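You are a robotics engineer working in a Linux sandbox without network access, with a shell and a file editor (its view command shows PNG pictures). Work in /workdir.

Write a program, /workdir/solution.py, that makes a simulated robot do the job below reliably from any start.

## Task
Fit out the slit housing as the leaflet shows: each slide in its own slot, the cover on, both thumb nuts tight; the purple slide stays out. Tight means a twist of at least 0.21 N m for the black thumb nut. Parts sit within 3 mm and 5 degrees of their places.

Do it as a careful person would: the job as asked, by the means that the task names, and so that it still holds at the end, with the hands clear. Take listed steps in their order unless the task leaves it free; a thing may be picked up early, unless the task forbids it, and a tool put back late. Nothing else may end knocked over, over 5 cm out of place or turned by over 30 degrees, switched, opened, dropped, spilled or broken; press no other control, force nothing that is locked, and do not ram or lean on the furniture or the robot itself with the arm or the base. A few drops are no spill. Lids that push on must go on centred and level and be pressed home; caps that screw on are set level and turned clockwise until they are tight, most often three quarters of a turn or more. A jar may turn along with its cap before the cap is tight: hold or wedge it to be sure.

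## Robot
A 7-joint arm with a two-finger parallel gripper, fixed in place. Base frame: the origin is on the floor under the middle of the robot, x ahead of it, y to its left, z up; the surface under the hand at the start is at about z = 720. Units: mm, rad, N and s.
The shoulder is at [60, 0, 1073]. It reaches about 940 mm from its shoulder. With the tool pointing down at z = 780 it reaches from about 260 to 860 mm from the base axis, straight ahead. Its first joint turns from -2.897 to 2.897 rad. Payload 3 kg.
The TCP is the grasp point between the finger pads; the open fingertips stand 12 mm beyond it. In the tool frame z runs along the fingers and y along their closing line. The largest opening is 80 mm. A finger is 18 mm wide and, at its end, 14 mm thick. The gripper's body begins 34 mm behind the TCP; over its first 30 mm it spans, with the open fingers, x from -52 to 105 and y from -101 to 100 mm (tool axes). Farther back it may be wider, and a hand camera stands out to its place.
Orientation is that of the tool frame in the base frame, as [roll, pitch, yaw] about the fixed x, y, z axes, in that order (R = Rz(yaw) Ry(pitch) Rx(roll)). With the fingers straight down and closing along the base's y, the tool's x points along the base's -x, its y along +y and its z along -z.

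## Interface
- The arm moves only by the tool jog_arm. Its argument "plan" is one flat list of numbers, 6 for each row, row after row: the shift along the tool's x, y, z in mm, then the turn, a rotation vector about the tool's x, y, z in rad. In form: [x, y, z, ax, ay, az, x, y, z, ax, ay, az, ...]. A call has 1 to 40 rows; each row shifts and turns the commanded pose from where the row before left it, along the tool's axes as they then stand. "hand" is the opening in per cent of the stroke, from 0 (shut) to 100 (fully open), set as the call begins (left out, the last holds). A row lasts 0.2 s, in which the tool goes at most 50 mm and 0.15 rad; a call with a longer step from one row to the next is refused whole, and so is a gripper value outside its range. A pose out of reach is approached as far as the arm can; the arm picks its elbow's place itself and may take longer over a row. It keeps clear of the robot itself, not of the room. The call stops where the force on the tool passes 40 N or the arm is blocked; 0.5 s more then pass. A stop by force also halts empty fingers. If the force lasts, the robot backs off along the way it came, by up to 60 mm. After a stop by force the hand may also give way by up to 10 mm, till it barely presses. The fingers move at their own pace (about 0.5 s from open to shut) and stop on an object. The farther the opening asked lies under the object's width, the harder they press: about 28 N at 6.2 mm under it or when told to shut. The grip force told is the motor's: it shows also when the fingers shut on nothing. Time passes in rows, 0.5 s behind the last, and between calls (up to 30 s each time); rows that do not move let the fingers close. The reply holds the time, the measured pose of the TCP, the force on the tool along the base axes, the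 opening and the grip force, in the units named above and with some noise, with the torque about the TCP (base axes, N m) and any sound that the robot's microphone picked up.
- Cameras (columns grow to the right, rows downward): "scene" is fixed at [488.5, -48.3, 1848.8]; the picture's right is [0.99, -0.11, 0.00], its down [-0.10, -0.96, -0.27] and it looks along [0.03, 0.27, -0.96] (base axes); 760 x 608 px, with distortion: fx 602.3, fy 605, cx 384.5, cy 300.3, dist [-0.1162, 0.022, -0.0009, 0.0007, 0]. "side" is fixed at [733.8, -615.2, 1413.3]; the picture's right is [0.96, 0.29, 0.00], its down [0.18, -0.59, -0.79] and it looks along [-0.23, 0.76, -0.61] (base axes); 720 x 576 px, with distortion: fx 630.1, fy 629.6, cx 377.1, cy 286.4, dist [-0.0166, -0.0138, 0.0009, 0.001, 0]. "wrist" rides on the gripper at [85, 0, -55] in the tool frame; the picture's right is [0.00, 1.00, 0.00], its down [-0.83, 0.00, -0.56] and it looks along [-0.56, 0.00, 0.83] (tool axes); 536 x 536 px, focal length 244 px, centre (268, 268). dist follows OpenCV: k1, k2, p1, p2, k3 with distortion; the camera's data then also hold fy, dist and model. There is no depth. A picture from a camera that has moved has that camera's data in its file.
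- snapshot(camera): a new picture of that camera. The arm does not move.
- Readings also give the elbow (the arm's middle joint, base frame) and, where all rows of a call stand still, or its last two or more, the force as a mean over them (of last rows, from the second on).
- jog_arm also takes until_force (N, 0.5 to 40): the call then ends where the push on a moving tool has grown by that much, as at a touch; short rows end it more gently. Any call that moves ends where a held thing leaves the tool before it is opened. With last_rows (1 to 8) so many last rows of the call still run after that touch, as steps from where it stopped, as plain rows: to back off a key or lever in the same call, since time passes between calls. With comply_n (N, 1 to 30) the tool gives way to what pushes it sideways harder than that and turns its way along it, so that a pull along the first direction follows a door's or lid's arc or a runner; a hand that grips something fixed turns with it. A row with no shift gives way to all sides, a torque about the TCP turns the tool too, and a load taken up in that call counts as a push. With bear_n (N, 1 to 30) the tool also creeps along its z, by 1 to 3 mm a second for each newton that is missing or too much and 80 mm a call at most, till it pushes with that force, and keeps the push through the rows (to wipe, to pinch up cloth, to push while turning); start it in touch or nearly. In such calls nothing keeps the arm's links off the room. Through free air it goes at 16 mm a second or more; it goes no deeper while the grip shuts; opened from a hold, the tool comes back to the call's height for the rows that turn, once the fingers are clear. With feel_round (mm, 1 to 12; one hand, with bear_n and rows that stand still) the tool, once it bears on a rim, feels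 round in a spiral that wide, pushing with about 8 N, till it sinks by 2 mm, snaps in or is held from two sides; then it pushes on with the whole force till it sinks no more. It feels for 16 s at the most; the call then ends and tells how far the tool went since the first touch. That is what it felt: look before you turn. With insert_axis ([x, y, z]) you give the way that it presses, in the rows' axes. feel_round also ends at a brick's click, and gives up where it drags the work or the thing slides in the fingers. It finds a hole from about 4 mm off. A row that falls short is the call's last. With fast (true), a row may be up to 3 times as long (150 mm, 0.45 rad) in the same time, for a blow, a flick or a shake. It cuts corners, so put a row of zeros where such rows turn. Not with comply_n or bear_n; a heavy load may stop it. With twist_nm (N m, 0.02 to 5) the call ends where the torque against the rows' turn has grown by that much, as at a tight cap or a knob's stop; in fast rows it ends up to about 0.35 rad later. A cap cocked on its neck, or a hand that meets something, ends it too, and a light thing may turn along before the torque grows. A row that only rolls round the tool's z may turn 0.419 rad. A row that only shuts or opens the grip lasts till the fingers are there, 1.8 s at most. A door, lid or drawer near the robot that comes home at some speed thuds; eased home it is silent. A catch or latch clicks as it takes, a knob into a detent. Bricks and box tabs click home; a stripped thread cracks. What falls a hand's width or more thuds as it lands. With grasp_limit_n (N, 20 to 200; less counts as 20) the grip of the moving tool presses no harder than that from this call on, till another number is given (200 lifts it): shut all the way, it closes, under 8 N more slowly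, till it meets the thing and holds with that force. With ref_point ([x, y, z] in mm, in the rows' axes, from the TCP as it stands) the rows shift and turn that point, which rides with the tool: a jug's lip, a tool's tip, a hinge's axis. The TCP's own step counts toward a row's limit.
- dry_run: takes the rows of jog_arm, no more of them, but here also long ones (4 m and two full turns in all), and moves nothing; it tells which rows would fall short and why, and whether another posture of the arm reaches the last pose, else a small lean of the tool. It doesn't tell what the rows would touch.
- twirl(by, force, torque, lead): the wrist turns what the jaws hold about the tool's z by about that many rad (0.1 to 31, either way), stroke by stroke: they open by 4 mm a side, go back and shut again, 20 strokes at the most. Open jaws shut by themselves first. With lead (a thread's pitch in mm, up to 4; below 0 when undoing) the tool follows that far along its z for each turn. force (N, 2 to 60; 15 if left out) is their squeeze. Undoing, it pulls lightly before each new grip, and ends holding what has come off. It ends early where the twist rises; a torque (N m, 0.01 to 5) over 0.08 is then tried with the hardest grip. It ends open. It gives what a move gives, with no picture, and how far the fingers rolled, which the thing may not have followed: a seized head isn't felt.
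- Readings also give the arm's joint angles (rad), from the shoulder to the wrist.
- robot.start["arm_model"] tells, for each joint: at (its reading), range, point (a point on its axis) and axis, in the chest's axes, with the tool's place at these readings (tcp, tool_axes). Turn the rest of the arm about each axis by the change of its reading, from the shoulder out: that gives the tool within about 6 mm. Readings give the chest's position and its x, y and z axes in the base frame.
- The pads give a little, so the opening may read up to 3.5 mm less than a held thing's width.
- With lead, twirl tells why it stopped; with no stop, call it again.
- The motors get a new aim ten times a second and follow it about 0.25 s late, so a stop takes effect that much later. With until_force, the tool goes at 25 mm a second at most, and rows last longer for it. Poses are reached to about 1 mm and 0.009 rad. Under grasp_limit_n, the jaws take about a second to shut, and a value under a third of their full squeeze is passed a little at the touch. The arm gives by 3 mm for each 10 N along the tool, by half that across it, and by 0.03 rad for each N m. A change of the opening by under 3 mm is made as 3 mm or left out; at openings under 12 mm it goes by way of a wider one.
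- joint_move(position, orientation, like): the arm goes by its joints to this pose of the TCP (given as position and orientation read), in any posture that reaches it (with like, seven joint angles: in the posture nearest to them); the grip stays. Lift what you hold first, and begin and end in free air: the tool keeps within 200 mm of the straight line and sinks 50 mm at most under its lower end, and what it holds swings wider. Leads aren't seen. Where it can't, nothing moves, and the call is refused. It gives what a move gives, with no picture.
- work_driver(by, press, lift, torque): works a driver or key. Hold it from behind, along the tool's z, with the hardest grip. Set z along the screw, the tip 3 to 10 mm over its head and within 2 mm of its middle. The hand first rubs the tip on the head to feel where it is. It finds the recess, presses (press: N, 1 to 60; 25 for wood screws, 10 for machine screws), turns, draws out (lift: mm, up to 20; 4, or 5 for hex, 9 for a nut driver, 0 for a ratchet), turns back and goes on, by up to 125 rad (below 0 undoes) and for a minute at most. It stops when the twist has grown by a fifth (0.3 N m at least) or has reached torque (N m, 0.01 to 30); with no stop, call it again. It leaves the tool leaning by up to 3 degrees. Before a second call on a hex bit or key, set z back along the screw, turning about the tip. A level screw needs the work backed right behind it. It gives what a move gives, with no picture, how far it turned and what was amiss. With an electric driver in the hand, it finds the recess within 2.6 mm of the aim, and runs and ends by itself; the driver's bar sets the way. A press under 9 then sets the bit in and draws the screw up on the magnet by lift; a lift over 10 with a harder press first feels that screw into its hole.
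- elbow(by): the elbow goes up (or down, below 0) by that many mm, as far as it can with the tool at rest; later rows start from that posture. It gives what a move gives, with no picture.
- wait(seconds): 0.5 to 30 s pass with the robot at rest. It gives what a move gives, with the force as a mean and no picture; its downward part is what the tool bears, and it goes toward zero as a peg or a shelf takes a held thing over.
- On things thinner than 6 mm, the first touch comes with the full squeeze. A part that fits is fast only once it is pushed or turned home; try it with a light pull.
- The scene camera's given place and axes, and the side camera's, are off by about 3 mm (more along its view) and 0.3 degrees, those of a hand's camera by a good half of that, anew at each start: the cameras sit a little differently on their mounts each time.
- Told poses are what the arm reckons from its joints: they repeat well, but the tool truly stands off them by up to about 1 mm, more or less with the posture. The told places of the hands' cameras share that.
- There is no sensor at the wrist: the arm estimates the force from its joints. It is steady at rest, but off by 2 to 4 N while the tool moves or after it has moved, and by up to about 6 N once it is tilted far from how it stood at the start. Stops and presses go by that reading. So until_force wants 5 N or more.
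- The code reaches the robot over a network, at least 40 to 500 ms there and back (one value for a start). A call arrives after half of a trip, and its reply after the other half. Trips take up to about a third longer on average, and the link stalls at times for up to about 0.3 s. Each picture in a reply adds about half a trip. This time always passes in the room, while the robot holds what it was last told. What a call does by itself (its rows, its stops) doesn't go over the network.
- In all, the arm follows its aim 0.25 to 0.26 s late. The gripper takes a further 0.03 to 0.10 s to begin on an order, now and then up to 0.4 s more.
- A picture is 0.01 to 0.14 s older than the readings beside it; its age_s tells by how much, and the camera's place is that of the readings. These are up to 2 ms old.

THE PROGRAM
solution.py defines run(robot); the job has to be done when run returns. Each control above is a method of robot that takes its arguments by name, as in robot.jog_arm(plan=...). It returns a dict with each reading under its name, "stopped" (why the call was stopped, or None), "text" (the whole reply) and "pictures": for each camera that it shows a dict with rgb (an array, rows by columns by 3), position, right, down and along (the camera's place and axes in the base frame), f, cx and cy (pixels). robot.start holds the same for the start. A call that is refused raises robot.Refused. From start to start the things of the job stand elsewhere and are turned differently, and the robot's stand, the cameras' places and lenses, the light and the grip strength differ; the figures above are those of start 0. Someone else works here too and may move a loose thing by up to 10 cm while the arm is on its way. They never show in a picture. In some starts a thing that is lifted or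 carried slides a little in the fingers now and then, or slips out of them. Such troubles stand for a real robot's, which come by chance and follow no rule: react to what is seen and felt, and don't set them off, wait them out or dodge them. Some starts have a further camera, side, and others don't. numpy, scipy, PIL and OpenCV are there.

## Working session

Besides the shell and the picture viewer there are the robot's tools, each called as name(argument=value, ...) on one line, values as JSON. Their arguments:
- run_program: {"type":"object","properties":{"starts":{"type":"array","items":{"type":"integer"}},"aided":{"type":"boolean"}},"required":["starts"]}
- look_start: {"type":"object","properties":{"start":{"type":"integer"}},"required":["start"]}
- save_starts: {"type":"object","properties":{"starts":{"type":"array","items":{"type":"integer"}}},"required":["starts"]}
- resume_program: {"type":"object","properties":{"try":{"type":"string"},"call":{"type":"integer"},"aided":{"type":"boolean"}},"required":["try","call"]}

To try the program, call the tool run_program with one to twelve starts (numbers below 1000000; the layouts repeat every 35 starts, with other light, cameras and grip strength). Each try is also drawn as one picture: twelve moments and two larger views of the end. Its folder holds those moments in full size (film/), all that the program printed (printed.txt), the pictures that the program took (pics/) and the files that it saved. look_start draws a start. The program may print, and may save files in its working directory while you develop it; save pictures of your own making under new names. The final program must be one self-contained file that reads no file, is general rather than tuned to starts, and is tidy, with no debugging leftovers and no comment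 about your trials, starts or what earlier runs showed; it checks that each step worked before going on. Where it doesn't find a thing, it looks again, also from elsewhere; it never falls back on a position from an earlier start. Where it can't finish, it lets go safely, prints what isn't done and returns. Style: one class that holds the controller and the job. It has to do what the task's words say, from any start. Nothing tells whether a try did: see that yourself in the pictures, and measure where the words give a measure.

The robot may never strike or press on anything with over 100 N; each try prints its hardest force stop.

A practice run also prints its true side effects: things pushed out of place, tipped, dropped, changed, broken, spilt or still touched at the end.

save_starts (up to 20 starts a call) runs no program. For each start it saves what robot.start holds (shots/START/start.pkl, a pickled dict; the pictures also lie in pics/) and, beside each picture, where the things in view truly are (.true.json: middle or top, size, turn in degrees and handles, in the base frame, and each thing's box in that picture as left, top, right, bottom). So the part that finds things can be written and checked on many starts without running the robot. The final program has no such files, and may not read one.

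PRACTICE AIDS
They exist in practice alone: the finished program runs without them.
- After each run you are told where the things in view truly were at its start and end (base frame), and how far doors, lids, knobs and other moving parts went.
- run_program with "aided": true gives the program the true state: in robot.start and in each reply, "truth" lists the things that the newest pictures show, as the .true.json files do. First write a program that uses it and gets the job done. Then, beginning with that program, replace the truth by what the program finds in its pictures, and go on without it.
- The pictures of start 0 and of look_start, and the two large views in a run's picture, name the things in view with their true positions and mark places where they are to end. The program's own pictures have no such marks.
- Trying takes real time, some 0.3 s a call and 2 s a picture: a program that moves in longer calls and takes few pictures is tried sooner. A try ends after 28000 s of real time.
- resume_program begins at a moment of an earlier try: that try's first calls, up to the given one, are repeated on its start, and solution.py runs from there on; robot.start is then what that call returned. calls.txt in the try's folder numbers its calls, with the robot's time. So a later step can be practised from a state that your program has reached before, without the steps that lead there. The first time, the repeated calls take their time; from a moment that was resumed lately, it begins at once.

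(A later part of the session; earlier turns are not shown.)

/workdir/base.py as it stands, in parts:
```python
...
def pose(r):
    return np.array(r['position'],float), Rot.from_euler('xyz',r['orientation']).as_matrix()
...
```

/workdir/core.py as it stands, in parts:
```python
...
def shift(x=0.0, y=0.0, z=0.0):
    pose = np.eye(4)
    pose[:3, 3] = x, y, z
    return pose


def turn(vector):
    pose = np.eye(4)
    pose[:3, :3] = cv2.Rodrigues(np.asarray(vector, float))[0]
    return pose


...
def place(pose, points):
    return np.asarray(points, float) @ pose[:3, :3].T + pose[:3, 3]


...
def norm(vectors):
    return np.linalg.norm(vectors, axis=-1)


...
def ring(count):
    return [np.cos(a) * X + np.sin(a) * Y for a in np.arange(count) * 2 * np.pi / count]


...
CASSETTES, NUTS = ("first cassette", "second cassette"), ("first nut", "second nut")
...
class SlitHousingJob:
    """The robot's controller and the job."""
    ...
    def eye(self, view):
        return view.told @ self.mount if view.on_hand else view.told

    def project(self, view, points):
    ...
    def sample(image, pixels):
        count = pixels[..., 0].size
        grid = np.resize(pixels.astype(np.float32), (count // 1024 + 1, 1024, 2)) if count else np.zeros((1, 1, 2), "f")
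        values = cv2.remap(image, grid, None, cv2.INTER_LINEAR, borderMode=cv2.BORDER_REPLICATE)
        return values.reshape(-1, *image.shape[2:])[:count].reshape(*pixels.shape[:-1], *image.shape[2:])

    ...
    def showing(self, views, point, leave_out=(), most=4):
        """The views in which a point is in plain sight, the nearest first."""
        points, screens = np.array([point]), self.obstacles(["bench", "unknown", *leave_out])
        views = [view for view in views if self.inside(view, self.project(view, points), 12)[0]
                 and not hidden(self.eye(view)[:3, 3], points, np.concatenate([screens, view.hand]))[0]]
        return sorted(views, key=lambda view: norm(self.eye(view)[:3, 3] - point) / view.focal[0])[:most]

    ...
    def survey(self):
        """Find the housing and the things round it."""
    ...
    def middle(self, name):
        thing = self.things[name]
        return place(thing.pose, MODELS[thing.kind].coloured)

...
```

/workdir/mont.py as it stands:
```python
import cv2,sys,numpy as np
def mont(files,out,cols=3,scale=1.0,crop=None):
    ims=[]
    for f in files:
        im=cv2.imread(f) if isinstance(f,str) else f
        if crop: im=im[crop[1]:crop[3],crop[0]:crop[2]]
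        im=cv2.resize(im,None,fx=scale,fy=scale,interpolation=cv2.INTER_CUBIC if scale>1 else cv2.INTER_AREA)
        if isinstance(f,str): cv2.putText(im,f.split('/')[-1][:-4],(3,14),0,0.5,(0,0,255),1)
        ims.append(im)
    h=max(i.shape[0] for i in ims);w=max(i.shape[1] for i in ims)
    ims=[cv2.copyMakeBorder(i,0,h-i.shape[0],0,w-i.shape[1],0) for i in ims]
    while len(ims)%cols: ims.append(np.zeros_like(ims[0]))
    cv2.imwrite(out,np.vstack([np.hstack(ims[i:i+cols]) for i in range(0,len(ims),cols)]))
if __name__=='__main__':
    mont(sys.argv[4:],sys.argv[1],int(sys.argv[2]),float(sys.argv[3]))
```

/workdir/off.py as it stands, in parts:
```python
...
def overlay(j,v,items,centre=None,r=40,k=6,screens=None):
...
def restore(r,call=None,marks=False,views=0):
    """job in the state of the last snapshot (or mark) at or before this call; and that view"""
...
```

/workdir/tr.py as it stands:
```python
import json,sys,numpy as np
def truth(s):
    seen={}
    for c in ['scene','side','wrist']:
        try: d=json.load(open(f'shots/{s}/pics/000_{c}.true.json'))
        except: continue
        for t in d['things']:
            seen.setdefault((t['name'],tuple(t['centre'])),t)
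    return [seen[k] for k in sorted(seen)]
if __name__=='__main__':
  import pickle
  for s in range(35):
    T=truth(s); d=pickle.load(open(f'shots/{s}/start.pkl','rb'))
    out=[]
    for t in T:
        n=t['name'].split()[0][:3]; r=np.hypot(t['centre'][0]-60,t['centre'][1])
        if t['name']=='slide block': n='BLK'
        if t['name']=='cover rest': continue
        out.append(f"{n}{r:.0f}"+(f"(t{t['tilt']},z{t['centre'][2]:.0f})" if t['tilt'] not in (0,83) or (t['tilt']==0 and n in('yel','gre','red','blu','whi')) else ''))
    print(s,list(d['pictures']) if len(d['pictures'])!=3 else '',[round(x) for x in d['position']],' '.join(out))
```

View /workdir/runs/036_start34/film.png

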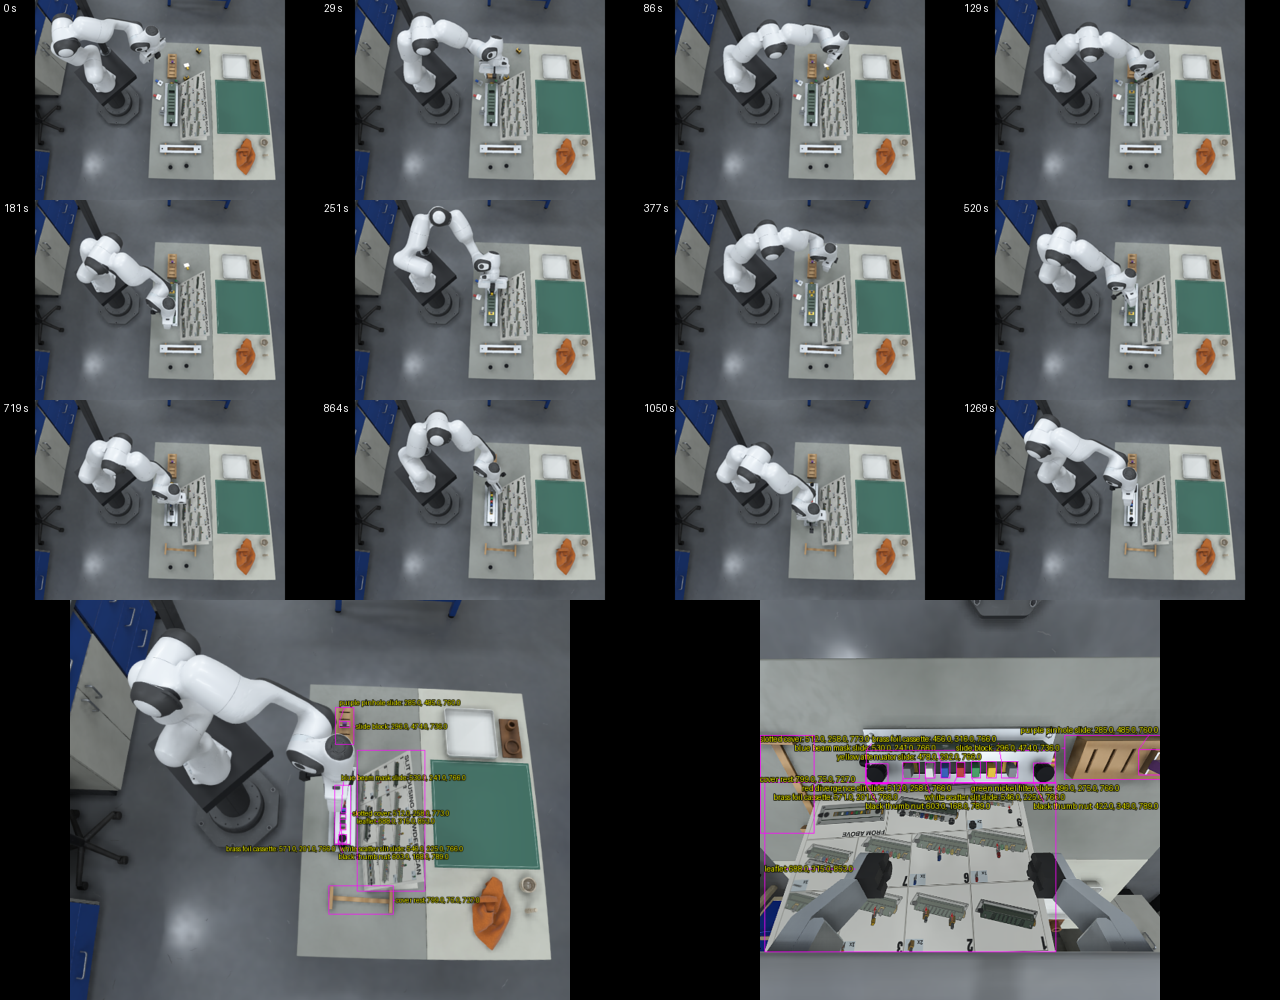

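run_program(starts=[35,36,37,38,39,40,41,42,43,44,45,46])

```text
start 35: the program ran to its end; ended at 1424 s after 575 calls; force stops 0; side effects: none; picture: runs/037_start35/film.png
truly, at the start (base frame, mm): yellow attenuator slide middle [285.0, 546.0, 725.0], turned 3.0 degrees; green nickel filter slide middle [340.0, 248.0, 728.0], turned 48.0 degrees; red divergence slit slide middle [404.0, 175.0, 725.0], turned -108.0 degrees; blue beam mask slide middle [307.0, 277.0, 725.0], turned -100.0 degrees; white scatter slit slide middle [464.0, 559.0, 725.0], turned -84.0 degrees; brass foil cassette middle [412.0, 402.0, 749.0], turned -86.0 degrees; brass foil cassette middle [475.0, 462.0, 749.0], turned -25.0 degrees; slotted cover middle [831.0, 4.0, 737.0], turned 19.0 degrees; black thumb nut middle [597.0, 17.0, 733.0], turned 156.0 degrees; black thumb nut middle [465.0, 119.0, 733.0], turned 67.0 degrees; purple pinhole slide middle [286.0, 414.0, 759.0], turned -45.0 degrees; slide block middle [297.0, 403.0, 736.0], turned -45.0 degrees; leaflet middle [671.0, 303.0, 853.0], turned -45.0 degrees
truly, at the end (base frame, mm): yellow attenuator slide middle [479.0, 221.0, 766.0], turned -45.0 degrees; green nickel filter slide middle [496.0, 205.0, 766.0], turned -45.0 degrees; red divergence slit slide middle [513.0, 187.0, 766.0], turned 135.0 degrees; blue beam mask slide middle [530.0, 171.0, 766.0], turned 135.0 degrees; white scatter slit slide middle [547.0, 153.0, 766.0], turned 135.0 degrees; brass foil cassette middle [455.0, 245.0, 766.0], turned -45.0 degrees; brass foil cassette middle [570.0, 130.0, 766.0], turned 135.0 degrees; slotted cover middle [513.0, 187.0, 773.0], turned 135.0 degrees; black thumb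 nut middle [603.0, 97.0, 789.0], turned 89.0 degrees; black thumb nut middle [422.0, 278.0, 789.0], turned 115.0 degrees; leaflet middle [671.0, 303.0, 853.0], turned -45.0 degrees; purple pinhole slide middle [286.0, 414.0, 759.0], turned -45.0 degrees; slide block middle [297.0, 403.0, 736.0], turned -45.0 degrees
The slit housing is fitted out.

start 36: the program ran to its end; ended at 1269 s after 617 calls; force stops 0; side effects: none; picture: runs/037_start36/film.png
truly, at the start (base frame, mm): yellow attenuator slide middle [275.0, 544.0, 725.0], turned -71.0 degrees; green nickel filter slide middle [190.0, 380.0, 725.0], turned 61.0 degrees; red divergence slit slide middle [429.0, 329.0, 757.0], turned -123.0 degrees; blue beam mask slide middle [282.0, 296.0, 725.0], turned 84.0 degrees; white scatter slit slide middle [334.0, 512.0, 725.0], turned -33.0 degrees; brass foil cassette middle [142.0, 628.0, 749.0], turned 143.0 degrees; brass foil cassette middle [398.0, 578.0, 749.0], turned 66.0 degrees; slotted cover middle [737.0, 118.0, 737.0], turned 50.0 degrees; black thumb nut middle [501.0, 283.0, 733.0], turned -168.0 degrees; black thumb nut middle [764.0, 23.0, 733.0], turned 55.0 degrees; purple pinhole slide middle [215.0, 485.0, 759.0], turned -45.0 degrees; slide block middle [226.0, 474.0, 736.0], turned -45.0 degrees
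truly, at the end (base frame, mm): yellow attenuator slide middle [408.0, 292.0, 766.0], turned 135.0 degrees; green nickel filter slide middle [426.0, 275.0, 766.0], turned 135.0 degrees; red divergence slit slide middle [442.0, 258.0, 766.0], turned 135.0 degrees; blue beam mask slide middle [459.0, 240.0, 766.0], turned 135.0 degrees; white scatter slit slide middle [476.0, 225.0, 766.0], turned 135.0 degrees; brass foil cassette middle [385.0, 316.0, 766.0], turned -45.0 degrees; brass foil cassette middle [500.0, 201.0, 766.0], turned 135.0 degrees; slotted cover middle [442.0, 259.0, 773.0], turned 135.0 degrees; black thumb nut middle [351.0, 349.0, 789.0], turned 172.0 degrees; black thumb nut middle [532.0, 168.0, 789.0], turned 74.0 degrees; leaflet middle [600.0, 374.0, 853.0], turned -45.0 degrees; purple pinhole slide middle [215.0, 485.0, 759.0], turned -45.0 degrees; slide block middle [226.0, 474.0, 736.0], turned -45.0 degrees; cover rest middle [737.0, 119.0, 727.0], turned -40.0 degrees
The slit housing is fitted out.

start 37: the program ran to its end; ended at 1411 s after 612 calls; force stops 0; side effects: none; picture: runs/037_start37/film.png
truly, at the start (base frame, mm): yellow attenuator slide middle [333.0, 243.0, 725.0], turned 74.0 degrees; green nickel filter slide middle [327.0, 362.0, 732.0], turned 45.0 degrees; red divergence slit slide middle [79.0, 611.0, 725.0], turned 96.0 degrees; blue beam mask slide middle [373.0, 662.0, 725.0], turned -157.0 degrees; white scatter slit slide middle [426.0, 191.0, 725.0], turned -123.0 degrees; brass foil cassette middle [268.0, 681.0, 749.0], turned 83.0 degrees; brass foil cassette middle [175.0, 505.0, 749.0], turned -125.0 degrees; slotted cover middle [672.0, 125.0, 737.0],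 turned 51.0 degrees; black thumb nut middle [831.0, 163.0, 733.0], turned -95.0 degrees; black thumb nut middle [502.0, 133.0, 733.0], turned 103.0 degrees; purple pinhole slide middle [215.0, 556.0, 759.0], turned -45.0 degrees; slide block middle [226.0, 544.0, 736.0], turned -45.0 degrees
truly, at the end (base frame, mm): yellow attenuator slide middle [408.0, 363.0, 766.0], turned -45.0 degrees; green nickel filter slide middle [425.0, 346.0, 766.0], turned 135.0 degrees; red divergence slit slide middle [442.0, 329.0, 766.0], turned 135.0 degrees; blue beam mask slide middle [459.0, 312.0, 766.0], turned 135.0 degrees; white scatter slit slide middle [475.0, 295.0, 766.0], turned 135.0 degrees; brass foil cassette middle [384.0, 386.0, 766.0], turned 135.0 degrees; brass foil cassette middle [500.0, 271.0, 766.0], turned -45.0 degrees; slotted cover middle [441.0, 329.0, 773.0], turned 135.0 degrees; black thumb nut middle [532.0, 238.0, 789.0], turned 19.0 degrees; black thumb nut middle [351.0, 419.0, 789.0], turned 159.0 degrees; leaflet middle [553.0, 453.0, 853.0], turned -41.0 degrees; purple pinhole slide middle [215.0, 556.0, 759.0], turned -45.0 degrees; slide block middle [226.0, 544.0, 736.0], turned -45.0 degrees; cover rest middle [672.0, 125.0, 727.0], turned -39.0 degrees
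The slit housing is fitted out.

start 38: the program ran to its end; ended at 1368 s after 655 calls; force stops 0; side effects: none; picture: runs/037_start38/film.png
truly, at the start (base frame, mm): yellow attenuator slide middle [352.0, 240.0, 725.0], turned 140.0 degrees; green nickel filter slide middle [151.0, 388.0, 725.0], turned -61.0 degrees; red divergence slit slide middle [265.0, 584.0, 725.0], turned 27.0 degrees; blue beam mask slide middle [310.0, 303.0, 727.0], turned 45.0 degrees; white scatter slit slide middle [239.0, 320.0, 725.0], turned -90.0 degrees; brass foil cassette middle [38.0, 527.0, 749.0], turned 54.0 degrees; brass foil cassette middle [359.0, 585.0, 749.0], turned -147.0 degrees; slotted cover middle [741.0, 107.0, 737.0], turned 56.0 degrees; black thumb nut middle [447.0, 169.0, 733.0], turned 111.0 degrees; black thumb nut middle [391.0, 194.0, 733.0], turned -48.0 degrees; cover rest middle [741.0, 107.0, 727.0], turned -34.0 degrees; leaflet middle [560.0, 389.0, 853.0], turned -47.0 degrees
truly, at the end (base frame, mm): yellow attenuator slide middle [373.0, 327.0, 766.0], turned 135.0 degrees; green nickel filter slide middle [389.0, 311.0, 766.0], turned 135.0 degrees; red divergence slit slide middle [407.0, 294.0, 766.0], turned 135.0 degrees; blue beam mask slide middle [423.0, 276.0, 766.0], turned 135.0 degrees; white scatter slit slide middle [440.0, 259.0, 766.0], turned 135.0 degrees; brass foil cassette middle [349.0, 351.0, 766.0], turned -45.0 degrees; brass foil cassette middle [464.0, 236.0, 766.0], turned -45.0 degrees; slotted cover middle [407.0, 293.0, 773.0], turned -45.0 degrees; black thumb nut middle [497.0, 203.0, 789.0], turned 134.0 degrees; black thumb nut middle [316.0, 384.0, 789.0], turned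 10.0 degrees; leaflet middle [560.0, 389.0, 853.0], turned -47.0 degrees; purple pinhole slide middle [180.0, 520.0, 759.0], turned -45.0 degrees; slide block middle [191.0, 509.0, 736.0], turned -45.0 degrees
Setback: the fingers missed the first nut.
The slit housing is fitted out.

start 39: the program ran to its end; ended at 1365 s after 661 calls; force stops 0; side effects: none; picture: runs/037_start39/film.png
truly, at the start (base frame, mm): yellow attenuator slide middle [318.0, 607.0, 728.0], turned -135.0 degrees; green nickel filter slide middle [316.0, 802.0, 725.0], turned -59.0 degrees; red divergence slit slide middle [33.0, 722.0, 725.0], turned 109.0 degrees; blue beam mask slide middle [222.0, 780.0, 725.0], turned 124.0 degrees; white scatter slit slide middle [219.0, 528.0, 728.0], turned 10.0 degrees; brass foil cassette middle [160.0, 566.0, 749.0], turned 173.0 degrees; brass foil cassette middle [274.0, 680.0, 749.0], turned 11.0 degrees; slotted cover middle [682.0, 303.0, 737.0], turned 41.0 degrees; black thumb nut middle [502.0, 423.0, 733.0], turned 57.0 degrees; black thumb nut middle [405.0, 343.0, 733.0], turned 3.0 degrees; purple pinhole slide middle [126.0, 715.0, 759.0], turned -44.0 degrees
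truly, at the end (base frame, mm): yellow attenuator slide middle [337.0, 504.0, 766.0], turned 135.0 degrees; green nickel filter slide middle [355.0, 487.0, 766.0], turned -45.0 degrees; red divergence slit slide middle [371.0, 471.0, 766.0], turned -45.0 degrees; blue beam mask slide middle [388.0, 454.0, 766.0], turned 135.0 degrees; white scatter slit slide middle [406.0, 436.0, 766.0], turned 135.0 degrees; brass foil cassette middle [313.0, 528.0, 766.0], turned 135.0 degrees; brass foil cassette middle [429.0, 413.0, 766.0], turned 135.0 degrees; slotted cover middle [370.0, 470.0, 773.0], turned -45.0 degrees; black thumb nut middle [462.0, 380.0, 789.0], turned 48.0 degrees; black thumb nut middle [281.0, 561.0, 789.0], turned 36.0 degrees; leaflet middle [529.0, 586.0, 853.0], turned -45.0 degrees; purple pinhole slide middle [126.0, 715.0, 759.0], turned -44.0 degrees; slide block middle [138.0, 704.0, 736.0], turned -44.0 degrees
The slit housing is fitted out.

start 40: the program ran to its end; ended at 2096 s after 1368 calls; force stops 0; side effects: op divergence on the floor; picture: runs/037_start40/film.png
truly, at the start (base frame, mm): yellow attenuator slide middle [796.0, 186.0, 725.0], turned 53.0 degrees; green nickel filter slide middle [753.0, 314.0, 725.0], turned -80.0 degrees; red divergence slit slide middle [552.0, 278.0, 725.0], turned -34.0 degrees; blue beam mask slide middle [743.0, 99.0, 725.0], turned 26.0 degrees; white scatter slit slide middle [566.0, 42.0, 725.0], turned -101.0 degrees; brass foil cassette middle [569.0, 331.0, 749.0], turned 9.0 degrees; brass foil cassette middle [890.0, 214.0, 749.0], turned -20.0 degrees; slotted cover middle [721.0, -470.0, 737.0], turned 12.0 degrees; black thumb nut middle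 [569.0, -180.0, 733.0], turned 29.0 degrees; black thumb nut middle [543.0, -128.0, 733.0], turned -174.0 degrees; leaflet middle [795.0, -167.0, 853.0], turned -89.0 degrees
truly, at the end (base frame, mm): yellow attenuator slide middle [645.0, -82.0, 766.0], turned 90.0 degrees; green nickel filter slide middle [645.0, -106.0, 766.0], turned -90.0 degrees; red divergence slit slide middle [630.0, 460.0, 5.0], turned -49.0 degrees; blue beam mask slide middle [743.0, 99.0, 725.0], turned 26.0 degrees; white scatter slit slide middle [566.0, 42.0, 725.0], turned -101.0 degrees; brass foil cassette middle [645.0, -49.0, 766.0], turned -90.0 degrees; brass foil cassette middle [645.0, -211.0, 766.0], turned 90.0 degrees; slotted cover middle [721.0, -470.0, 737.0], turned 12.0 degrees; black thumb nut middle [569.0, -180.0, 733.0], turned 29.0 degrees; black thumb nut middle [543.0, -128.0, 733.0], turned -174.0 degrees; leaflet middle [795.0, -167.0, 853.0], turned -89.0 degrees; purple pinhole slide middle [645.0, 191.0, 759.0], turned -90.0 degrees; slide block middle [645.0, 175.0, 736.0], turned -90.0 degrees; cover rest middle [721.0, -470.0, 727.0], turned -78.0 degrees
Setback: the red slipped out of the fingers.
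Setback: the red was not found.
Setback: the red was not found.
Setback: the red was not found.
Setback: the red was not found.
Setback: the red was not found.
Setback: the red was not found.
Setback: the red was not found.
Setback: the red was not found.
Setback: the red was not found.
Setback: the red was not found.
Setback: the red was not found.
Setback: the red was not found.
Setback: the red was not found.
Setback: the red was not found.
Not done: red, blue, white, cover, first nut, second nut.

start 41: the program ran to its end; ended at 1506 s after 588 calls; force stops 0; side effects: none; picture: runs/037_start41/film.png
truly, at the start (base frame, mm): yellow attenuator slide middle [279.0, 446.0, 725.0], turned -111.0 degrees; green nickel filter slide middle [497.0, 571.0, 725.0], turned 156.0 degrees; red divergence slit slide middle [485.0, 413.0, 727.0], turned -45.0 degrees; blue beam mask slide middle [211.0, 515.0, 725.0], turned -37.0 degrees; white scatter slit slide middle [385.0, 322.0, 725.0], turned -108.0 degrees; brass foil cassette middle [331.0, 390.0, 749.0], turned 64.0 degrees; brass foil cassette middle [454.0, 503.0, 749.0], turned -32.0 degrees; slotted cover middle [884.0, 116.0, 737.0], turned 44.0 degrees; black thumb nut middle [928.0, -63.0, 733.0], turned -19.0 degrees; black thumb nut middle [529.0, 227.0, 733.0], turned 142.0 degrees; purple pinhole slide middle [356.0, 485.0, 759.0], turned -45.0 degrees; slide block middle [368.0, 474.0, 736.0], turned -45.0 degrees
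truly, at the end (base frame, mm): yellow attenuator slide middle [550.0, 292.0, 766.0], turned 135.0 degrees; green nickel filter slide middle [567.0, 275.0, 766.0], turned 135.0 degrees; red divergence slit slide middle [583.0, 258.0, 766.0], turned 135.0 degrees; blue beam mask slide middle [601.0, 242.0, 766.0], turned 135.0 degrees; white scatter slit slide middle [617.0, 224.0, 766.0], turned 135.0 degrees; brass foil cassette middle [525.0, 316.0, 766.0], turned -45.0 degrees; brass foil cassette middle [641.0, 200.0, 766.0], turned -45.0 degrees; slotted cover middle [584.0, 257.0, 773.0], turned 135.0 degrees; black thumb nut middle [674.0, 168.0, 789.0], turned 130.0 degrees; black thumb nut middle [493.0, 349.0, 789.0], turned 143.0 degrees; leaflet middle [741.0, 374.0, 853.0], turned -45.0 degrees; purple pinhole slide middle [356.0, 485.0, 759.0], turned -45.0 degrees; slide block middle [368.0, 474.0, 736.0], turned -45.0 degrees; cover rest middle [885.0, 116.0, 727.0], turned -46.0 degrees
Setback: the yellow slipped out of the fingers.
The slit housing is fitted out.

start 42: the program ran to its end; ended at 1617 s after 746 calls; force stops 0; side effects: none; picture: runs/037_start42/film.png
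truly, at the start (base frame, mm): yellow attenuator slide middle [312.0, 413.0, 725.0], turned -70.0 degrees; green nickel filter slide middle [256.0, 656.0, 725.0], turned 4.0 degrees; red divergence slit slide middle [457.0, 617.0, 725.0], turned 143.0 degrees; blue beam mask slide middle [442.0, 497.0, 749.0], turned 54.0 degrees; white scatter slit slide middle [171.0, 547.0, 725.0], turned -131.0 degrees; brass foil cassette middle [250.0, 476.0, 749.0], turned 125.0 degrees; brass foil cassette middle [407.0, 334.0, 749.0], turned -112.0 degrees; slotted cover middle [861.0, 108.0, 737.0], turned 29.0 degrees; black thumb nut middle [499.0, 245.0, 733.0], turned 84.0 degrees; black thumb nut middle [587.0, 167.0, 733.0], turned 82.0 degrees; purple pinhole slide middle [338.0, 526.0, 759.0], turned -36.0 degrees; slide block middle [351.0, 516.0, 736.0], turned -36.0 degrees
truly, at the end (base frame, mm): yellow attenuator slide middle [514.0, 328.0, 766.0], turned 135.0 degrees; green nickel filter slide middle [531.0, 310.0, 766.0], turned 135.0 degrees; red divergence slit slide middle [548.0, 294.0, 766.0], turned 135.0 degrees; blue beam mask slide middle [565.0, 277.0, 766.0], turned -45.0 degrees; white scatter slit slide middle [582.0, 259.0, 766.0], turned 135.0 degrees; brass foil cassette middle [491.0, 351.0, 766.0], turned -45.0 degrees; brass foil cassette middle [605.0, 236.0, 766.0], turned 134.0 degrees; slotted cover middle [548.0, 294.0, 773.0], turned 135.0 degrees; black thumb nut middle [457.0, 384.0, 789.0], turned 89.0 degrees; black thumb nut middle [638.0, 203.0, 789.0], turned 115.0 degrees; leaflet middle [705.0, 381.0, 853.0], turned -50.0 degrees; purple pinhole slide middle [359.0, 548.0, 759.0], turned -49.0 degrees; slide block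 middle [370.0, 536.0, 736.0], turned -49.0 degrees
Setback: the second cassette slipped out of the fingers.
Setback: the hand met something on its way down to the red.
Setback: the hand met something on its way down to the red.
Setback: the hand met something on its way down to the red.
Setback: the hand met something on its way down to the red.
Setback: the hand met something on its way down to the red.
Setback: the fingers missed the first nut.
The slit housing is fitted out.

start 43: the program did not end by itself; ended at 37 s after 33 calls; force stops 0; side effects: none; picture: runs/037_start43/film.png
truly, at the start (base frame, mm): yellow attenuator slide middle [182.0, 533.0, 728.0], turned 94.0 degrees; green nickel filter slide middle [193.0, 475.0, 725.0], turned 5.0 degrees; red divergence slit slide middle [308.0, 663.0, 729.0], turned -143.0 degrees; blue beam mask slide middle [-37.0, 776.0, 725.0], turned 43.0 degrees; white scatter slit slide middle [293.0, 534.0, 727.0], turned 90.0 degrees; brass foil cassette middle [-71.0, 692.0, 749.0], turned -160.0 degrees; brass foil cassette middle [16.0, 692.0, 749.0], turned -93.0 degrees; slotted cover middle [594.0, 644.0, 737.0], turned 104.0 degrees; black thumb nut middle [406.0, 517.0, 733.0], turned -62.0 degrees; black thumb nut middle [439.0, 629.0, 733.0], turned -160.0 degrees
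truly, at the end (base frame, mm): yellow attenuator slide middle [182.0, 533.0, 728.0], turned 94.0 degrees; green nickel filter slide middle [193.0, 475.0, 725.0], turned 5.0 degrees; red divergence slit slide middle [308.0, 663.0, 729.0], turned -143.0 degrees; blue beam mask slide middle [-37.0, 776.0, 725.0], turned 43.0 degrees; white scatter slit slide middle [293.0, 534.0, 727.0], turned 90.0 degrees; brass foil cassette middle [-71.0, 692.0, 749.0], turned -160.0 degrees; brass foil cassette middle [16.0, 692.0, 749.0], turned -93.0 degrees; slotted cover middle [594.0, 644.0, 737.0], turned 104.0 degrees; black thumb nut middle [406.0, 517.0, 733.0], turned -62.0 degrees; black thumb nut middle [439.0, 629.0, 733.0], turned -160.0 degrees; purple pinhole slide middle [-91.0, 595.0, 759.0], turned 0.0 degrees; slide block middle [-75.0, 595.0, 736.0], turned 0.0 degrees; leaflet middle [260.0, 789.0, 853.0], turned 0.0 degrees

start 44: the program ran to its end; ended at 1195 s after 539 calls; force stops 0; side effects: none; picture: runs/037_start44/film.png
truly, at the start (base frame, mm): yellow attenuator slide middle [384.0, 132.0, 725.0], turned -173.0 degrees; green nickel filter slide middle [359.0, 244.0, 728.0], turned 45.0 degrees; red divergence slit slide middle [69.0, 515.0, 725.0], turned 118.0 degrees; blue beam mask slide middle [253.0, 340.0, 725.0], turned 144.0 degrees; white scatter slit slide middle [402.0, 575.0, 725.0], turned 66.0 degrees; brass foil cassette middle [152.0, 621.0, 749.0], turned -11.0 degrees; brass foil cassette middle [306.0, 506.0, 749.0], turned -60.0 degrees; slotted cover middle [695.0, 58.0, 737.0], turned 54.0 degrees; black thumb nut middle [774.0, -41.0, 733.0], turned -23.0 degrees; black thumb nut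 middle [558.0, 57.0, 733.0], turned 93.0 degrees; purple pinhole slide middle [215.0, 485.0, 759.0], turned -45.0 degrees; slide block middle [226.0, 474.0, 736.0], turned -45.0 degrees; leaflet middle [600.0, 374.0, 853.0], turned -45.0 degrees
truly, at the end (base frame, mm): yellow attenuator slide middle [408.0, 292.0, 766.0], turned 135.0 degrees; green nickel filter slide middle [425.0, 275.0, 766.0], turned 135.0 degrees; red divergence slit slide middle [443.0, 258.0, 766.0], turned 135.0 degrees; blue beam mask slide middle [459.0, 241.0, 766.0], turned 135.0 degrees; white scatter slit slide middle [476.0, 224.0, 766.0], turned 135.0 degrees; brass foil cassette middle [384.0, 316.0, 766.0], turned 135.0 degrees; brass foil cassette middle [500.0, 201.0, 766.0], turned 135.0 degrees; slotted cover middle [443.0, 257.0, 773.0], turned -45.0 degrees; black thumb nut middle [532.0, 168.0, 789.0], turned 17.0 degrees; black thumb nut middle [351.0, 349.0, 789.0], turned 125.0 degrees; leaflet middle [600.0, 374.0, 853.0], turned -45.0 degrees; purple pinhole slide middle [215.0, 485.0, 759.0], turned -45.0 degrees; slide block middle [226.0, 474.0, 736.0], turned -45.0 degrees; cover rest middle [695.0, 58.0, 727.0], turned -36.0 degrees
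The slit housing is fitted out.

start 45: the program ran to its end; ended at 2293 s after 955 calls; force stops 0; side effects: none; picture: runs/037_start45/film.png
truly, at the start (base frame, mm): yellow attenuator slide middle [337.0, 669.0, 725.0], turned -59.0 degrees; green nickel filter slide middle [538.0, 624.0, 725.0], turned 2.0 degrees; red divergence slit slide middle [402.0, 586.0, 725.0], turned -139.0 degrees; blue beam mask slide middle [240.0, 637.0, 725.0], turned -88.0 degrees; white scatter slit slide middle [449.0, 453.0, 728.0], turned -16.0 degrees; brass foil cassette middle [188.0, 546.0, 749.0], turned 48.0 degrees; brass foil cassette middle [307.0, 383.0, 749.0], turned -7.0 degrees; slotted cover middle [846.0, 51.0, 737.0], turned 31.0 degrees; black thumb nut middle [410.0, 318.0, 733.0], turned -148.0 degrees; black thumb nut middle [469.0, 285.0, 733.0], turned -67.0 degrees; purple pinhole slide middle [321.0, 520.0, 759.0], turned -45.0 degrees; slide block middle [332.0, 509.0, 736.0], turned -45.0 degrees
truly, at the end (base frame, mm): yellow attenuator slide middle [514.0, 327.0, 766.0], turned 135.0 degrees; green nickel filter slide middle [531.0, 310.0, 766.0], turned -45.0 degrees; red divergence slit slide middle [548.0, 293.0, 766.0], turned 135.0 degrees; blue beam mask slide middle [565.0, 277.0, 766.0], turned 135.0 degrees; white scatter slit slide middle [582.0, 259.0, 766.0], turned 135.0 degrees; brass foil cassette middle [490.0, 351.0, 766.0], turned 135.0 degrees; brass foil cassette middle [606.0, 236.0, 766.0], turned -45.0 degrees; slotted cover middle [548.0, 293.0, 773.0], turned 135.0 degrees; black thumb nut middle [457.0, 384.0, 789.0], turned -41.0 degrees; black thumb nut middle [673.0, 70.0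, 733.0], turned -102.0 degrees; leaflet middle [706.0, 409.0, 853.0], turned -45.0 degrees; purple pinhole slide middle [321.0, 520.0, 759.0], turned -45.0 degrees; slide block middle [332.0, 509.0, 736.0], turned -45.0 degrees
Setback: the second nut slipped out of the fingers.
Setback: the second nut does not go in.
Setback: the second nut does not go in.
Setback: there is no room to take the second nut.
Setback: there is no room to take the second nut.
Setback: there is no room to take the second nut.
Setback: there is no room to take the second nut.
Setback: the second nut is not where it was.
Setback: there is no room to take the second nut.
Setback: there is no room to take the second nut.
Setback: the second nut is not where it was.
Setback: there is no room to take the second nut.
Setback: there is no room to take the second nut.
Setback: the second nut is not where it was.
Setback: there is no room to take the second nut.
Setback: there is no room to take the second nut.
Not done: second nut.

start 46: the program ran to its end; ended at 1467 s after 650 calls; force stops 0; side effects: none; picture: runs/037_start46/film.png
truly, at the start (base frame, mm): yellow attenuator slide middle [7.0, 466.0, 725.0], turned 167.0 degrees; green nickel filter slide middle [253.0, 606.0, 728.0], turned -88.0 degrees; red divergence slit slide middle [392.0, 606.0, 727.0], turned -90.0 degrees; blue beam mask slide middle [239.0, 453.0, 725.0], turned 165.0 degrees; white scatter slit slide middle [372.0, 473.0, 725.0], turned 174.0 degrees; brass foil cassette middle [129.0, 737.0, 749.0], turned 6.0 degrees; brass foil cassette middle [136.0, 454.0, 749.0], turned -137.0 degrees; slotted cover middle [713.0, 564.0, 737.0], turned 98.0 degrees; black thumb nut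 middle [490.0, 485.0, 733.0], turned 70.0 degrees; black thumb nut middle [609.0, 490.0, 733.0], turned 12.0 degrees; purple pinhole slide middle [59.0, 545.0, 759.0], turned 0.0 degrees; slide block middle [75.0, 545.0, 736.0], turned 0.0 degrees; leaflet middle [410.0, 739.0, 853.0], turned 0.0 degrees
truly, at the end (base frame, mm): yellow attenuator slide middle [332.0, 544.0, 766.0], turned 0.0 degrees; green nickel filter slide middle [356.0, 545.0, 766.0], turned 0.0 degrees; red divergence slit slide middle [380.0, 545.0, 766.0], turned -180.0 degrees; blue beam mask slide middle [404.0, 545.0, 766.0], turned 180.0 degrees; white scatter slit slide middle [428.0, 545.0, 766.0], turned 180.0 degrees; brass foil cassette middle [299.0, 544.0, 766.0], turned 180.0 degrees; brass foil cassette middle [461.0, 544.0, 766.0], turned -180.0 degrees; slotted cover middle [379.0, 544.0, 773.0], turned 180.0 degrees; black thumb nut middle [252.0, 545.0, 789.0], turned 156.0 degrees; black thumb nut middle [508.0, 545.0, 789.0], turned 131.0 degrees; leaflet middle [410.0, 739.0, 853.0], turned 0.0 degrees; purple pinhole slide middle [59.0, 545.0, 759.0], turned 0.0 degrees; slide block middle [75.0, 545.0, 736.0], turned 0.0 degrees; cover rest middle [713.0, 564.0, 727.0], turned 8.0 degrees
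The slit housing is fitted out.
```

```bash
cd /workdir; python3 s.py 037_start38 037_start40 037_start41 037_start42 037_start45; echo; cat runs/037_start43/dev.txt | cut -c1-150; ls runs/037_start43; cat runs/037_start43/printed.txt | tail; tail -3 runs/037_start43/calls.txt | cut -c1-200
```

```text
037_start38 leaflet(37.9,80.0,-0.0)-2 fcas:w12> scas:w12> yell:w24L6v yell:w16L28>e gree:w16L53>f red:w16L2v red:w16L53>f blue:w24L1v blue:w16L43>f whit:w16L38>f cove:w54>xx fnut:w27 [437 fingers missed first nut] fnut:w27> t19 t17 t2s r t1s R t2s r t0s R snut:w27> t19 t17 t4 R t4 R END 10 cpu 89s clock 1368s
037_start40 leaflet(38.2,53.9,-0.0)1 fcas:w12> scas:w16L30>fx yell:w16L2v yell:w16L43 yell:w16L43>f gree:w16L38>f red:w16L2v red:w16L33>e [261 red SLIP] [262 thud, thud, thud] find:red=0.00@275 find:red=0.00@305 find:red=0.00@342 [342 red was not found] find:red=0.00@357 find:red=0.00@387 find:red=0.00@424 [424 red was not found] find:red=0.00@458 find:red=0.00@495 [495 red was not found] find:red=0.00@510 find:red=0.00@540 find:red=0.00@577 [577 red was not found] find:red=0.00@592 find:red=0.00@622 find:red=0.00@659 [659 red was not found] find:red=0.00@693 find:red=0.00@730 [730 red was not found] find:red=0.00@745 find:red=0.00@775 find:red=0.00@812 [812 red was not found] find:red=0.00@827 find:red=0.00@857 find:red=0.00@894 [894 red was not found] find:red=0.00@928 find:red=0.00@965 [965 red was ... .00@1364 [1364 red was not found] END 4 cpu 131s clock 2095s
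037_start41 fcas:w12> scas:w12> yell:w16L28 [116 yellow SLIP] yell:w16L28>e gree:w16L48>f red:w16L10v red:w16L33>e blue:w16L28>e whit:w16L43>f cove:w54L30>f fnut:w27> t19 t17 t4s r t3s R t4 R snut:w27L35>f t17 t20 t1s r t5 R t2s R END 10 cpu 68s clock 1505s
037_start42 leaflet(40.5,76.8,-0.0)-5 fcas:w12> scas:w12 [90 second cassette SLIP] scas:w16L35>f yell:w16L28>e gree:w16L28>e red:w16L53 [241 hand met something on its way down to red] red:w16L53 [266 hand met something on its way down to red] red:w16L53 [291 hand met something on its way down to red] red:w16L53 [337 hand met something on its way down to red] red:w16L53 [362 hand met something on its way down to red] red:w16L38>e blue:w16L1> whit:w16L43>f cove:w54L35>f fnut:w27 [528 fingers missed first nut] fnut:w27> nosink t19 t17 t2s r t4 R t3s R snut:w27> t19 t17 t6 r t0s r t3s r t3s r END 10 cpu 68s clock 1616s
037_start45 fcas:w12> scas:w12> yell:w16L28>e gree:w16L27S24v gree:w16L48>f red:w16L2v red:w16L53>f blue:w16L28>ex whit:w24L8v whit:w16L38>f cove:w54> SITS0.50/0.50,-0.0@403 fnut:w27> t19 t17 t2s R t4 r t0s r snut:w27 [529 second nut SLIP] snut:w27L5 snut:w27L5>f nosink nosink nosink nosink nosink nosinkv [623 second nut does not go in] snut:w27> nosink nosink nosink nosink nosink nosinkv? [703 second nut does not go in] [714 there is no room to take second nut] [746 there is no room to take second nut] [756 there is no room to take second nut] [767 there is no room to take second nut] snut:w27L55 [804 second nut is not where it was] [816 there is no room to take second nut] [827 there is no room to take second nut] snut:w27L55 [865 second nut is not where it was] [877 there is no room to take second  ... e is no room to take second nut] END 9 cpu 3659s clock 2292s

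[33]  housing 0.84 (1.1,-1.0,-1.0|-0.1,0.0,-0.0)
[33]  leaflet 0.70 (29.8,96.9,-0.0) -0
[33]  find block 0.79 (-305.0,-0.4,0.0) 0
[33]  find cover 0.81 (363.4,48.6,14.0) 104
[33]  tilted cover 0.82 (363.3,48.9,14.2)
[33]  find red 0.70 (101.5,83.6,2.4) t77
[33]  find gree 0.74 (-66.1,-123.0,1.5) t83
[33]  find blue 0.74 (-288.6,160.3,1.5) t83
[33]  find purp 0.76 (-320.6,-1.1,9.2) t1
[33]  find fnut 0.75 (175.6,-78.0,-0.0) t0
[33]  find snut 0.82 (208.7,33.8,-0.0) t0
[33]  find yell 0.64 (-18.6,-60.2,7.6) t90
[33]  find fcas 0.65 (-301.5,96.6,0.0) t0
[33]  find scas 0.56 (-213.6,96.3,0.0) t0
calls.txt
dev.txt
film
film.png
marks.pkl
pics
printed.txt
solution.py
states.pkl
31 35.7 s joint_move
32 36.9 s joint_move
33 37.1 s snapshot
```

```bash
cd /workdir && export OMP_NUM_THREADS=1 OPENBLAS_NUM_THREADS=1 && free -m | head -2; cat > t30.py <<'E'
from off import *
import time,resource,sys
resource.setrlimit(resource.RLIMIT_AS,(6<<30,6<<30))
j,V=restore(sys.argv[1],33,views=9)
j.views=V; self=j
def mem(t): print(t,resource.getrusage(resource.RUSAGE_SELF).ru_maxrss//1024,'MB',round(time.process_time()),flush=True)
mem('start')
j.sight_housing=lambda b=j.bench:b
j.look_from=lambda s:V
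old=SlitHousingJob.find_part
def fp(j,n,*a):
    r=old(j,n,*a); mem((n,round(r[1],2))); return r
SlitHousingJob.find_part=fp
j.survey()
E
python3 t30.py 037_start43 2>&1 | tail -22
```

```text
               total        used        free      shared  buff/cache   available
Mem:            3984         354        3652          13         203        3630
start 188 MB 1
('red', np.float64(0.7)) 254 MB 6
('green', np.float64(0.74)) 254 MB 6
('blue', np.float64(0.74)) 254 MB 7
('purple', np.float64(0.76)) 254 MB 8
('first nut', np.float64(0.75)) 254 MB 8
('second nut', np.float64(0.82)) 254 MB 9
('yellow', np.float64(0.64)) 254 MB 10
('first cassette', np.float64(0.65)) 254 MB 11
('second cassette', np.float64(0.56)) 254 MB 12
('white', np.float64(0.76)) 526 MB 24
```

```bash
cd /workdir && grep -n -A200 'SLIP\|slipped' runs/037_start45/dev.txt | cut -d: -f2- | cut -c1-150 | grep -v 'grip \|stop feel' | head -64; cat g5.py | head -20
```

```text
[529] SETBACK the second nut slipped out of the fingers
160-[539]  find snut 0.60 (-50.7,50.3,-1.9) t20
161-[539]  looked round (-50.1,18.2,97.4)
162-[539] PICK snut (-50.6,56.9,22.2) w27 o41 lean5 cost0.5 slant0
163-[543]  confirm snut 0.58/0.66 moved 3.6 [-2.7 -2.3 -0. ]
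164-[543] PICK snut (-50.9,55.3,21.4) w27 o41 lean5 cost0.5 slant0
165-[546]  confirm snut 0.61/0.64 moved 0.2 [ 0.  -0.2 -0. ]
167-[555] INSERT snut lean15 cam-0.3 h0 cost0.1
168-[562]   housing 0.48/0.48 (0.8,0.1,-0.2|0.0,0.0,-0.1)
 touch 801.9 0.21
171-[569]   sinks False [-3.0, 3.1, -0.5] [-2.0, -1.7, 9.0]
 touch 801.6 0.16
174-[578]   sinks False [-0.7, 4.6, -0.1] [-2.8, 1.8, 9.4]
 touch 801.2 0.17
177-[587]   sinks False [3.0, 1.2, 0.5] [-3.1, 7.3, 8.6]
 touch 802.0 0.2
180-[595]   sinks False [-3.3, 2.4, -0.6] [-0.6, -1.0, 11.2]
182-[604]   sinks False [-3.5, 3.3, -0.6] [-4.9, 0.7, 6.8]
184-[613]   sinks False [4.1, 0.3, 0.2] [0.9, 6.2, 7.2]
185-[616]  layover snut (240.0,-75.0,0.0) 2s
 ('(240.0,-75.0,0.0)', True)}
188-[623] SETBACK the second nut does not go in
189-[623] PICK snut (240.0,-75.0,18.5) w27 o41 lean0 cost0.3 slant0
190-[626]  confirm snut 0.52/0.52 moved 2.6 [ 2.1 -1.5 -0. ]
192-[637] INSERT snut lean0 cam-0.0 h0 cost0.0
193-[644]   housing 0.20/0.20 (0.0,0.0,0.0|-0.0,-0.0,-0.0)
 touch 806.4 0.17
196-[651]   sinks False [-1.9, 4.3, -0.4] [-0.4, 2.8, 10.1]
 touch 805.6 0.15
199-[660]   sinks False [-1.9, 4.7, 0.2] [3.1, 3.0, 9.6]
 touch 805.3 0.15
202-[669]   sinks False [-0.3, -2.1, -0.4] [7.0, 0.1, 9.8]
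 touch 804.2 0.05
205-[678]   sinks False [-1.0, -3.1, -0.5] [7.8, -0.7, 8.6]
 touch 805.4 0.26
208-[686]   sinks False [3.4, 2.1, -1.7] [2.1, 5.2, 6.4]
 touch 802.1 0.04
211-[693]   sinks False [2.0, 4.2, -1.2] [2.1, 2.2, 8.4]
212-[696]  layover snut (240.0,-75.0,0.0) 1s
 touch 743.2 0.07
 ('(240.2,-74.6,8.6)', False)}
216-[703] SETBACK the second nut does not go in
217-[714]  find snut 0.74 (247.1,-67.9,-11.2) t4
218-[714]  looked round (240.2,-74.6,23.6)
219-[714] SETBACK there is no room to take the second nut
220-[746]  find snut 0.70 (248.2,-71.5,-8.5) t8
221-[746] SETBACK there is no room to take the second nut
222-[756]  find snut 0.75 (246.6,-68.2,-12.0) t3
223-[756]  looked round (247.0,-69.8,6.3)
224-[756] SETBACK there is no room to take the second nut
225-[767]  find snut 0.75 (246.8,-68.4,-11.7) t3
226-[767]  looked round (246.4,-69.0,3.0)
227-[767] SETBACK there is no room to take the second nut
228-[799]  find snut 0.57 (246.8,-69.8,26.0) t180
229-[799]  layover snut (215.0,-75.0,13.5) 9s
230-[799] PICK snut (248.7,-70.5,20.7) w27 o41 lean55 cost2.7 slant0
231-[804] SETBACK the second nut is not where it was
232-[816]  find snut 0.74 (246.8,-67.8,-11.4) t4
233-[816]  looked round (246.8,-69.8,11.0)
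234-[816] SETBACK there is no room to take the second nut
235-[827]  find snut 0.69 (246.3,-68.6,-10.9) t3
236-[827]  looked round (246.6,-68.9,3.6)
237-[827] SETBACK there is no room to take the second nut
238-[859]  find snut 0.57 (246.8,-69.8,26.0) t180
# g5.py run:call ... : held part, housing and studs drawn
from off import *
import sys
ims=[]
for a in sys.argv[1:]:
    r,c=a.split(':'); j,v=restore(r,int(c)); items=[('housing',j.things['housing'].pose)]+([(j.things[j.held].kind,v.tool@j.in_hand)] if j.held else [])
    ctr=place(v.tool,[0,0,45]); R=105; im=overlay(j,v,items,ctr,R,2); u=j.project(v,np.array([ctr]))[0].astype(int)-R
    for x in STUDS:
      for p in j.project(v,place(j.things['housing'].pose,[x*X+4*o+z*Z for o in ring(8) for z in (56,70)])): cv2.circle(im,(int((p[0]-u[0]+.5)*2),int((p[1]-u[1]+.5)*2)),0,(0,255,0),-1)
    cv2.putText(im,f'{r[4:]} {v.call}',(3,14),0,.5,(0,255,255)); ims.append(im)
mont(ims,'v/a.png',3 if len(ims)>3 else len(ims))
```

```bash
cd /workdir && export OMP_NUM_THREADS=1 OPENBLAS_NUM_THREADS=1 && cat g3.py; grep snapshot runs/037_start45/calls.txt | awk '$1>520 && $1<720 {printf "%s ",$1}'; cat > t31.py <<'E'
from off import *
ims=[]
for c,p in ((532,(-51,55,13)),(536,(-51,55,13)),(539,(-51,55,13)),(543,(-51,55,13)),(555,None),(626,(240,-75,13)),(637,None),(707,(247,-70,13)),(711,(247,-70,13)),(714,(247,-70,13))):
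    j,v=restore('037_start45',c); ctr=place(j.bench,p) if p else v.tool[:3,3]
    r=40 if p else 80
    im=overlay(j,v,[],ctr,r,240//(2*r)*1 if p else 1.5); im=(255*(im/255.)**.6).astype(np.uint8); cv2.putText(im,str(v.call),(3,14),0,.5,(0,255,255)); ims.append(im)
mont(ims,'v/a.png',5)
E
python3 t31.py
```

```text
# g3.py run x y z radius call... : crops round a place in the housing's frame
from off import *
import sys
r=sys.argv[1]; p=[float(a) for a in sys.argv[2:5]]; R=int(sys.argv[5]); ims=[]
for c in map(int,sys.argv[6:]):
    j,v=restore(r,c); im=overlay(j,v,[],place(j.bench,p),R,180//R); cv2.putText(im,str(v.call),(3,14),0,.5,(0,255,255)); ims.append(im)
mont(ims,'v/a.png',4 if len(ims)>3 else len(ims))
533 536 539 543 546 555 562 571 580 589 597 606 615 619 626 637 644 653 662 671 680 688 695 699 708 711 714 719 
```

View /workdir/v/a.png

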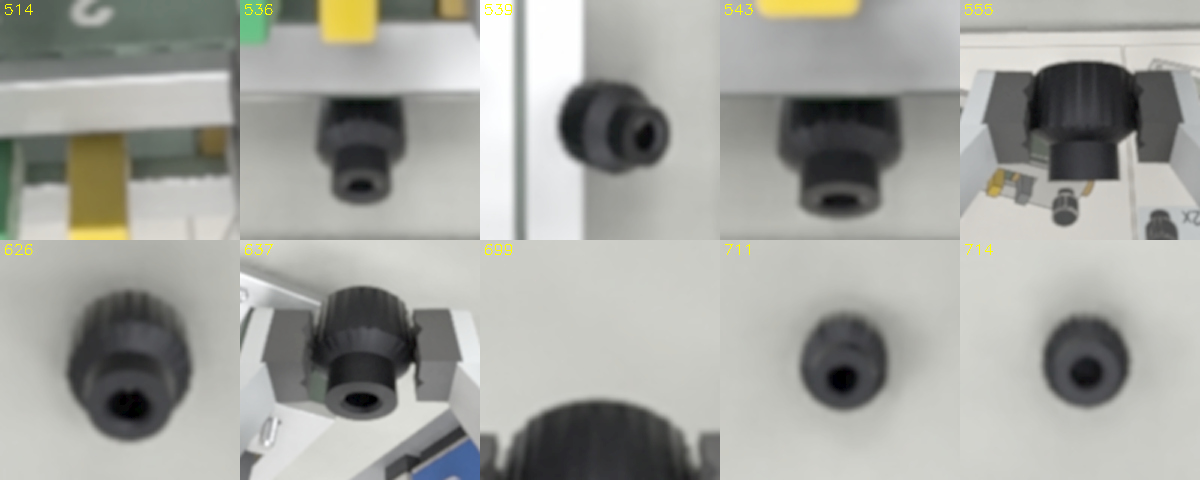

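```bash
cd /workdir && export OMP_NUM_THREADS=1 OPENBLAS_NUM_THREADS=1 && cat > t32.py <<'E'
from off import *
import re
def contrast(j,v,pose):
    g=j.sample(v.rgb,j.project(v,place(pose,[0*X,*6.5*np.array(ring(10))]))).mean(1); t=j.eye(v)[:3,3]-pose[:3,3]
    return 1-(g[0]+.02)/(np.quantile(g[1:],.2)+.02), -t@pose[:3,2]/norm(t), g[0]
ims=[];A=[]
for d in sorted(glob.glob('runs/03[3-7]*')):
    L=open(d+'/dev.txt').read()
    j,V=restore(d[5:],40,views=10)
    o=[]
    for n in NUTS:
        if n in j.things: o+=[contrast(j,v,j.things[n].pose) for v in j.showing(V,j.middle(n)+4*Z,[n],5)]
    m=re.search(r'\[(\d+)\]  confirm fnut',L)
    if m:
        j,v=restore(d[5:],int(m.group(1))); im=overlay(j,v,[],j.middle('first nut'),36,2); ims.append((255*(im/255.)**.6).astype(np.uint8))
    if o: A.append(round(float(np.max(np.array(o)[:,0])),2))
print(A)
mont(ims[:16],'v/a.png',8)
j,V=restore('037_start45',714,views=3); P=j.bench@shift(246.8,-69.8,26)@turn(np.pi*Y); print([np.round(contrast(j,v,P),2) for v in V])
j,V=restore('037_start45',543,views=4); print([np.round(contrast(j,v,j.things['second nut'].pose),2) for v in V])
E
python3 t32.py
```

```text
Traceback (most recent call last):
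  File "/workdir/t32.py", line 9, in <module>
    j,V=restore(d[5:],40,views=10)
        ~~~~~~~^^^^^^^^^^^^^^^^^^^
  File "/workdir/off.py", line 59, in restore
    d=rundir(r); n=int(d.split('start')[1]); j=SlitHousingJob(Fake(n%35)); S=loadall(d+'/states.pkl')
                                                                             ~~~~~~~^^^^^^^^^^^^^^^^^
  File "/workdir/off.py", line 49, in loadall
    out=[]; f=open(f,'rb')
              ~~~~^^^^^^^^
FileNotFoundError: [Errno 2] No such file or directory: 'runs/034_start26/states.pkl'
```

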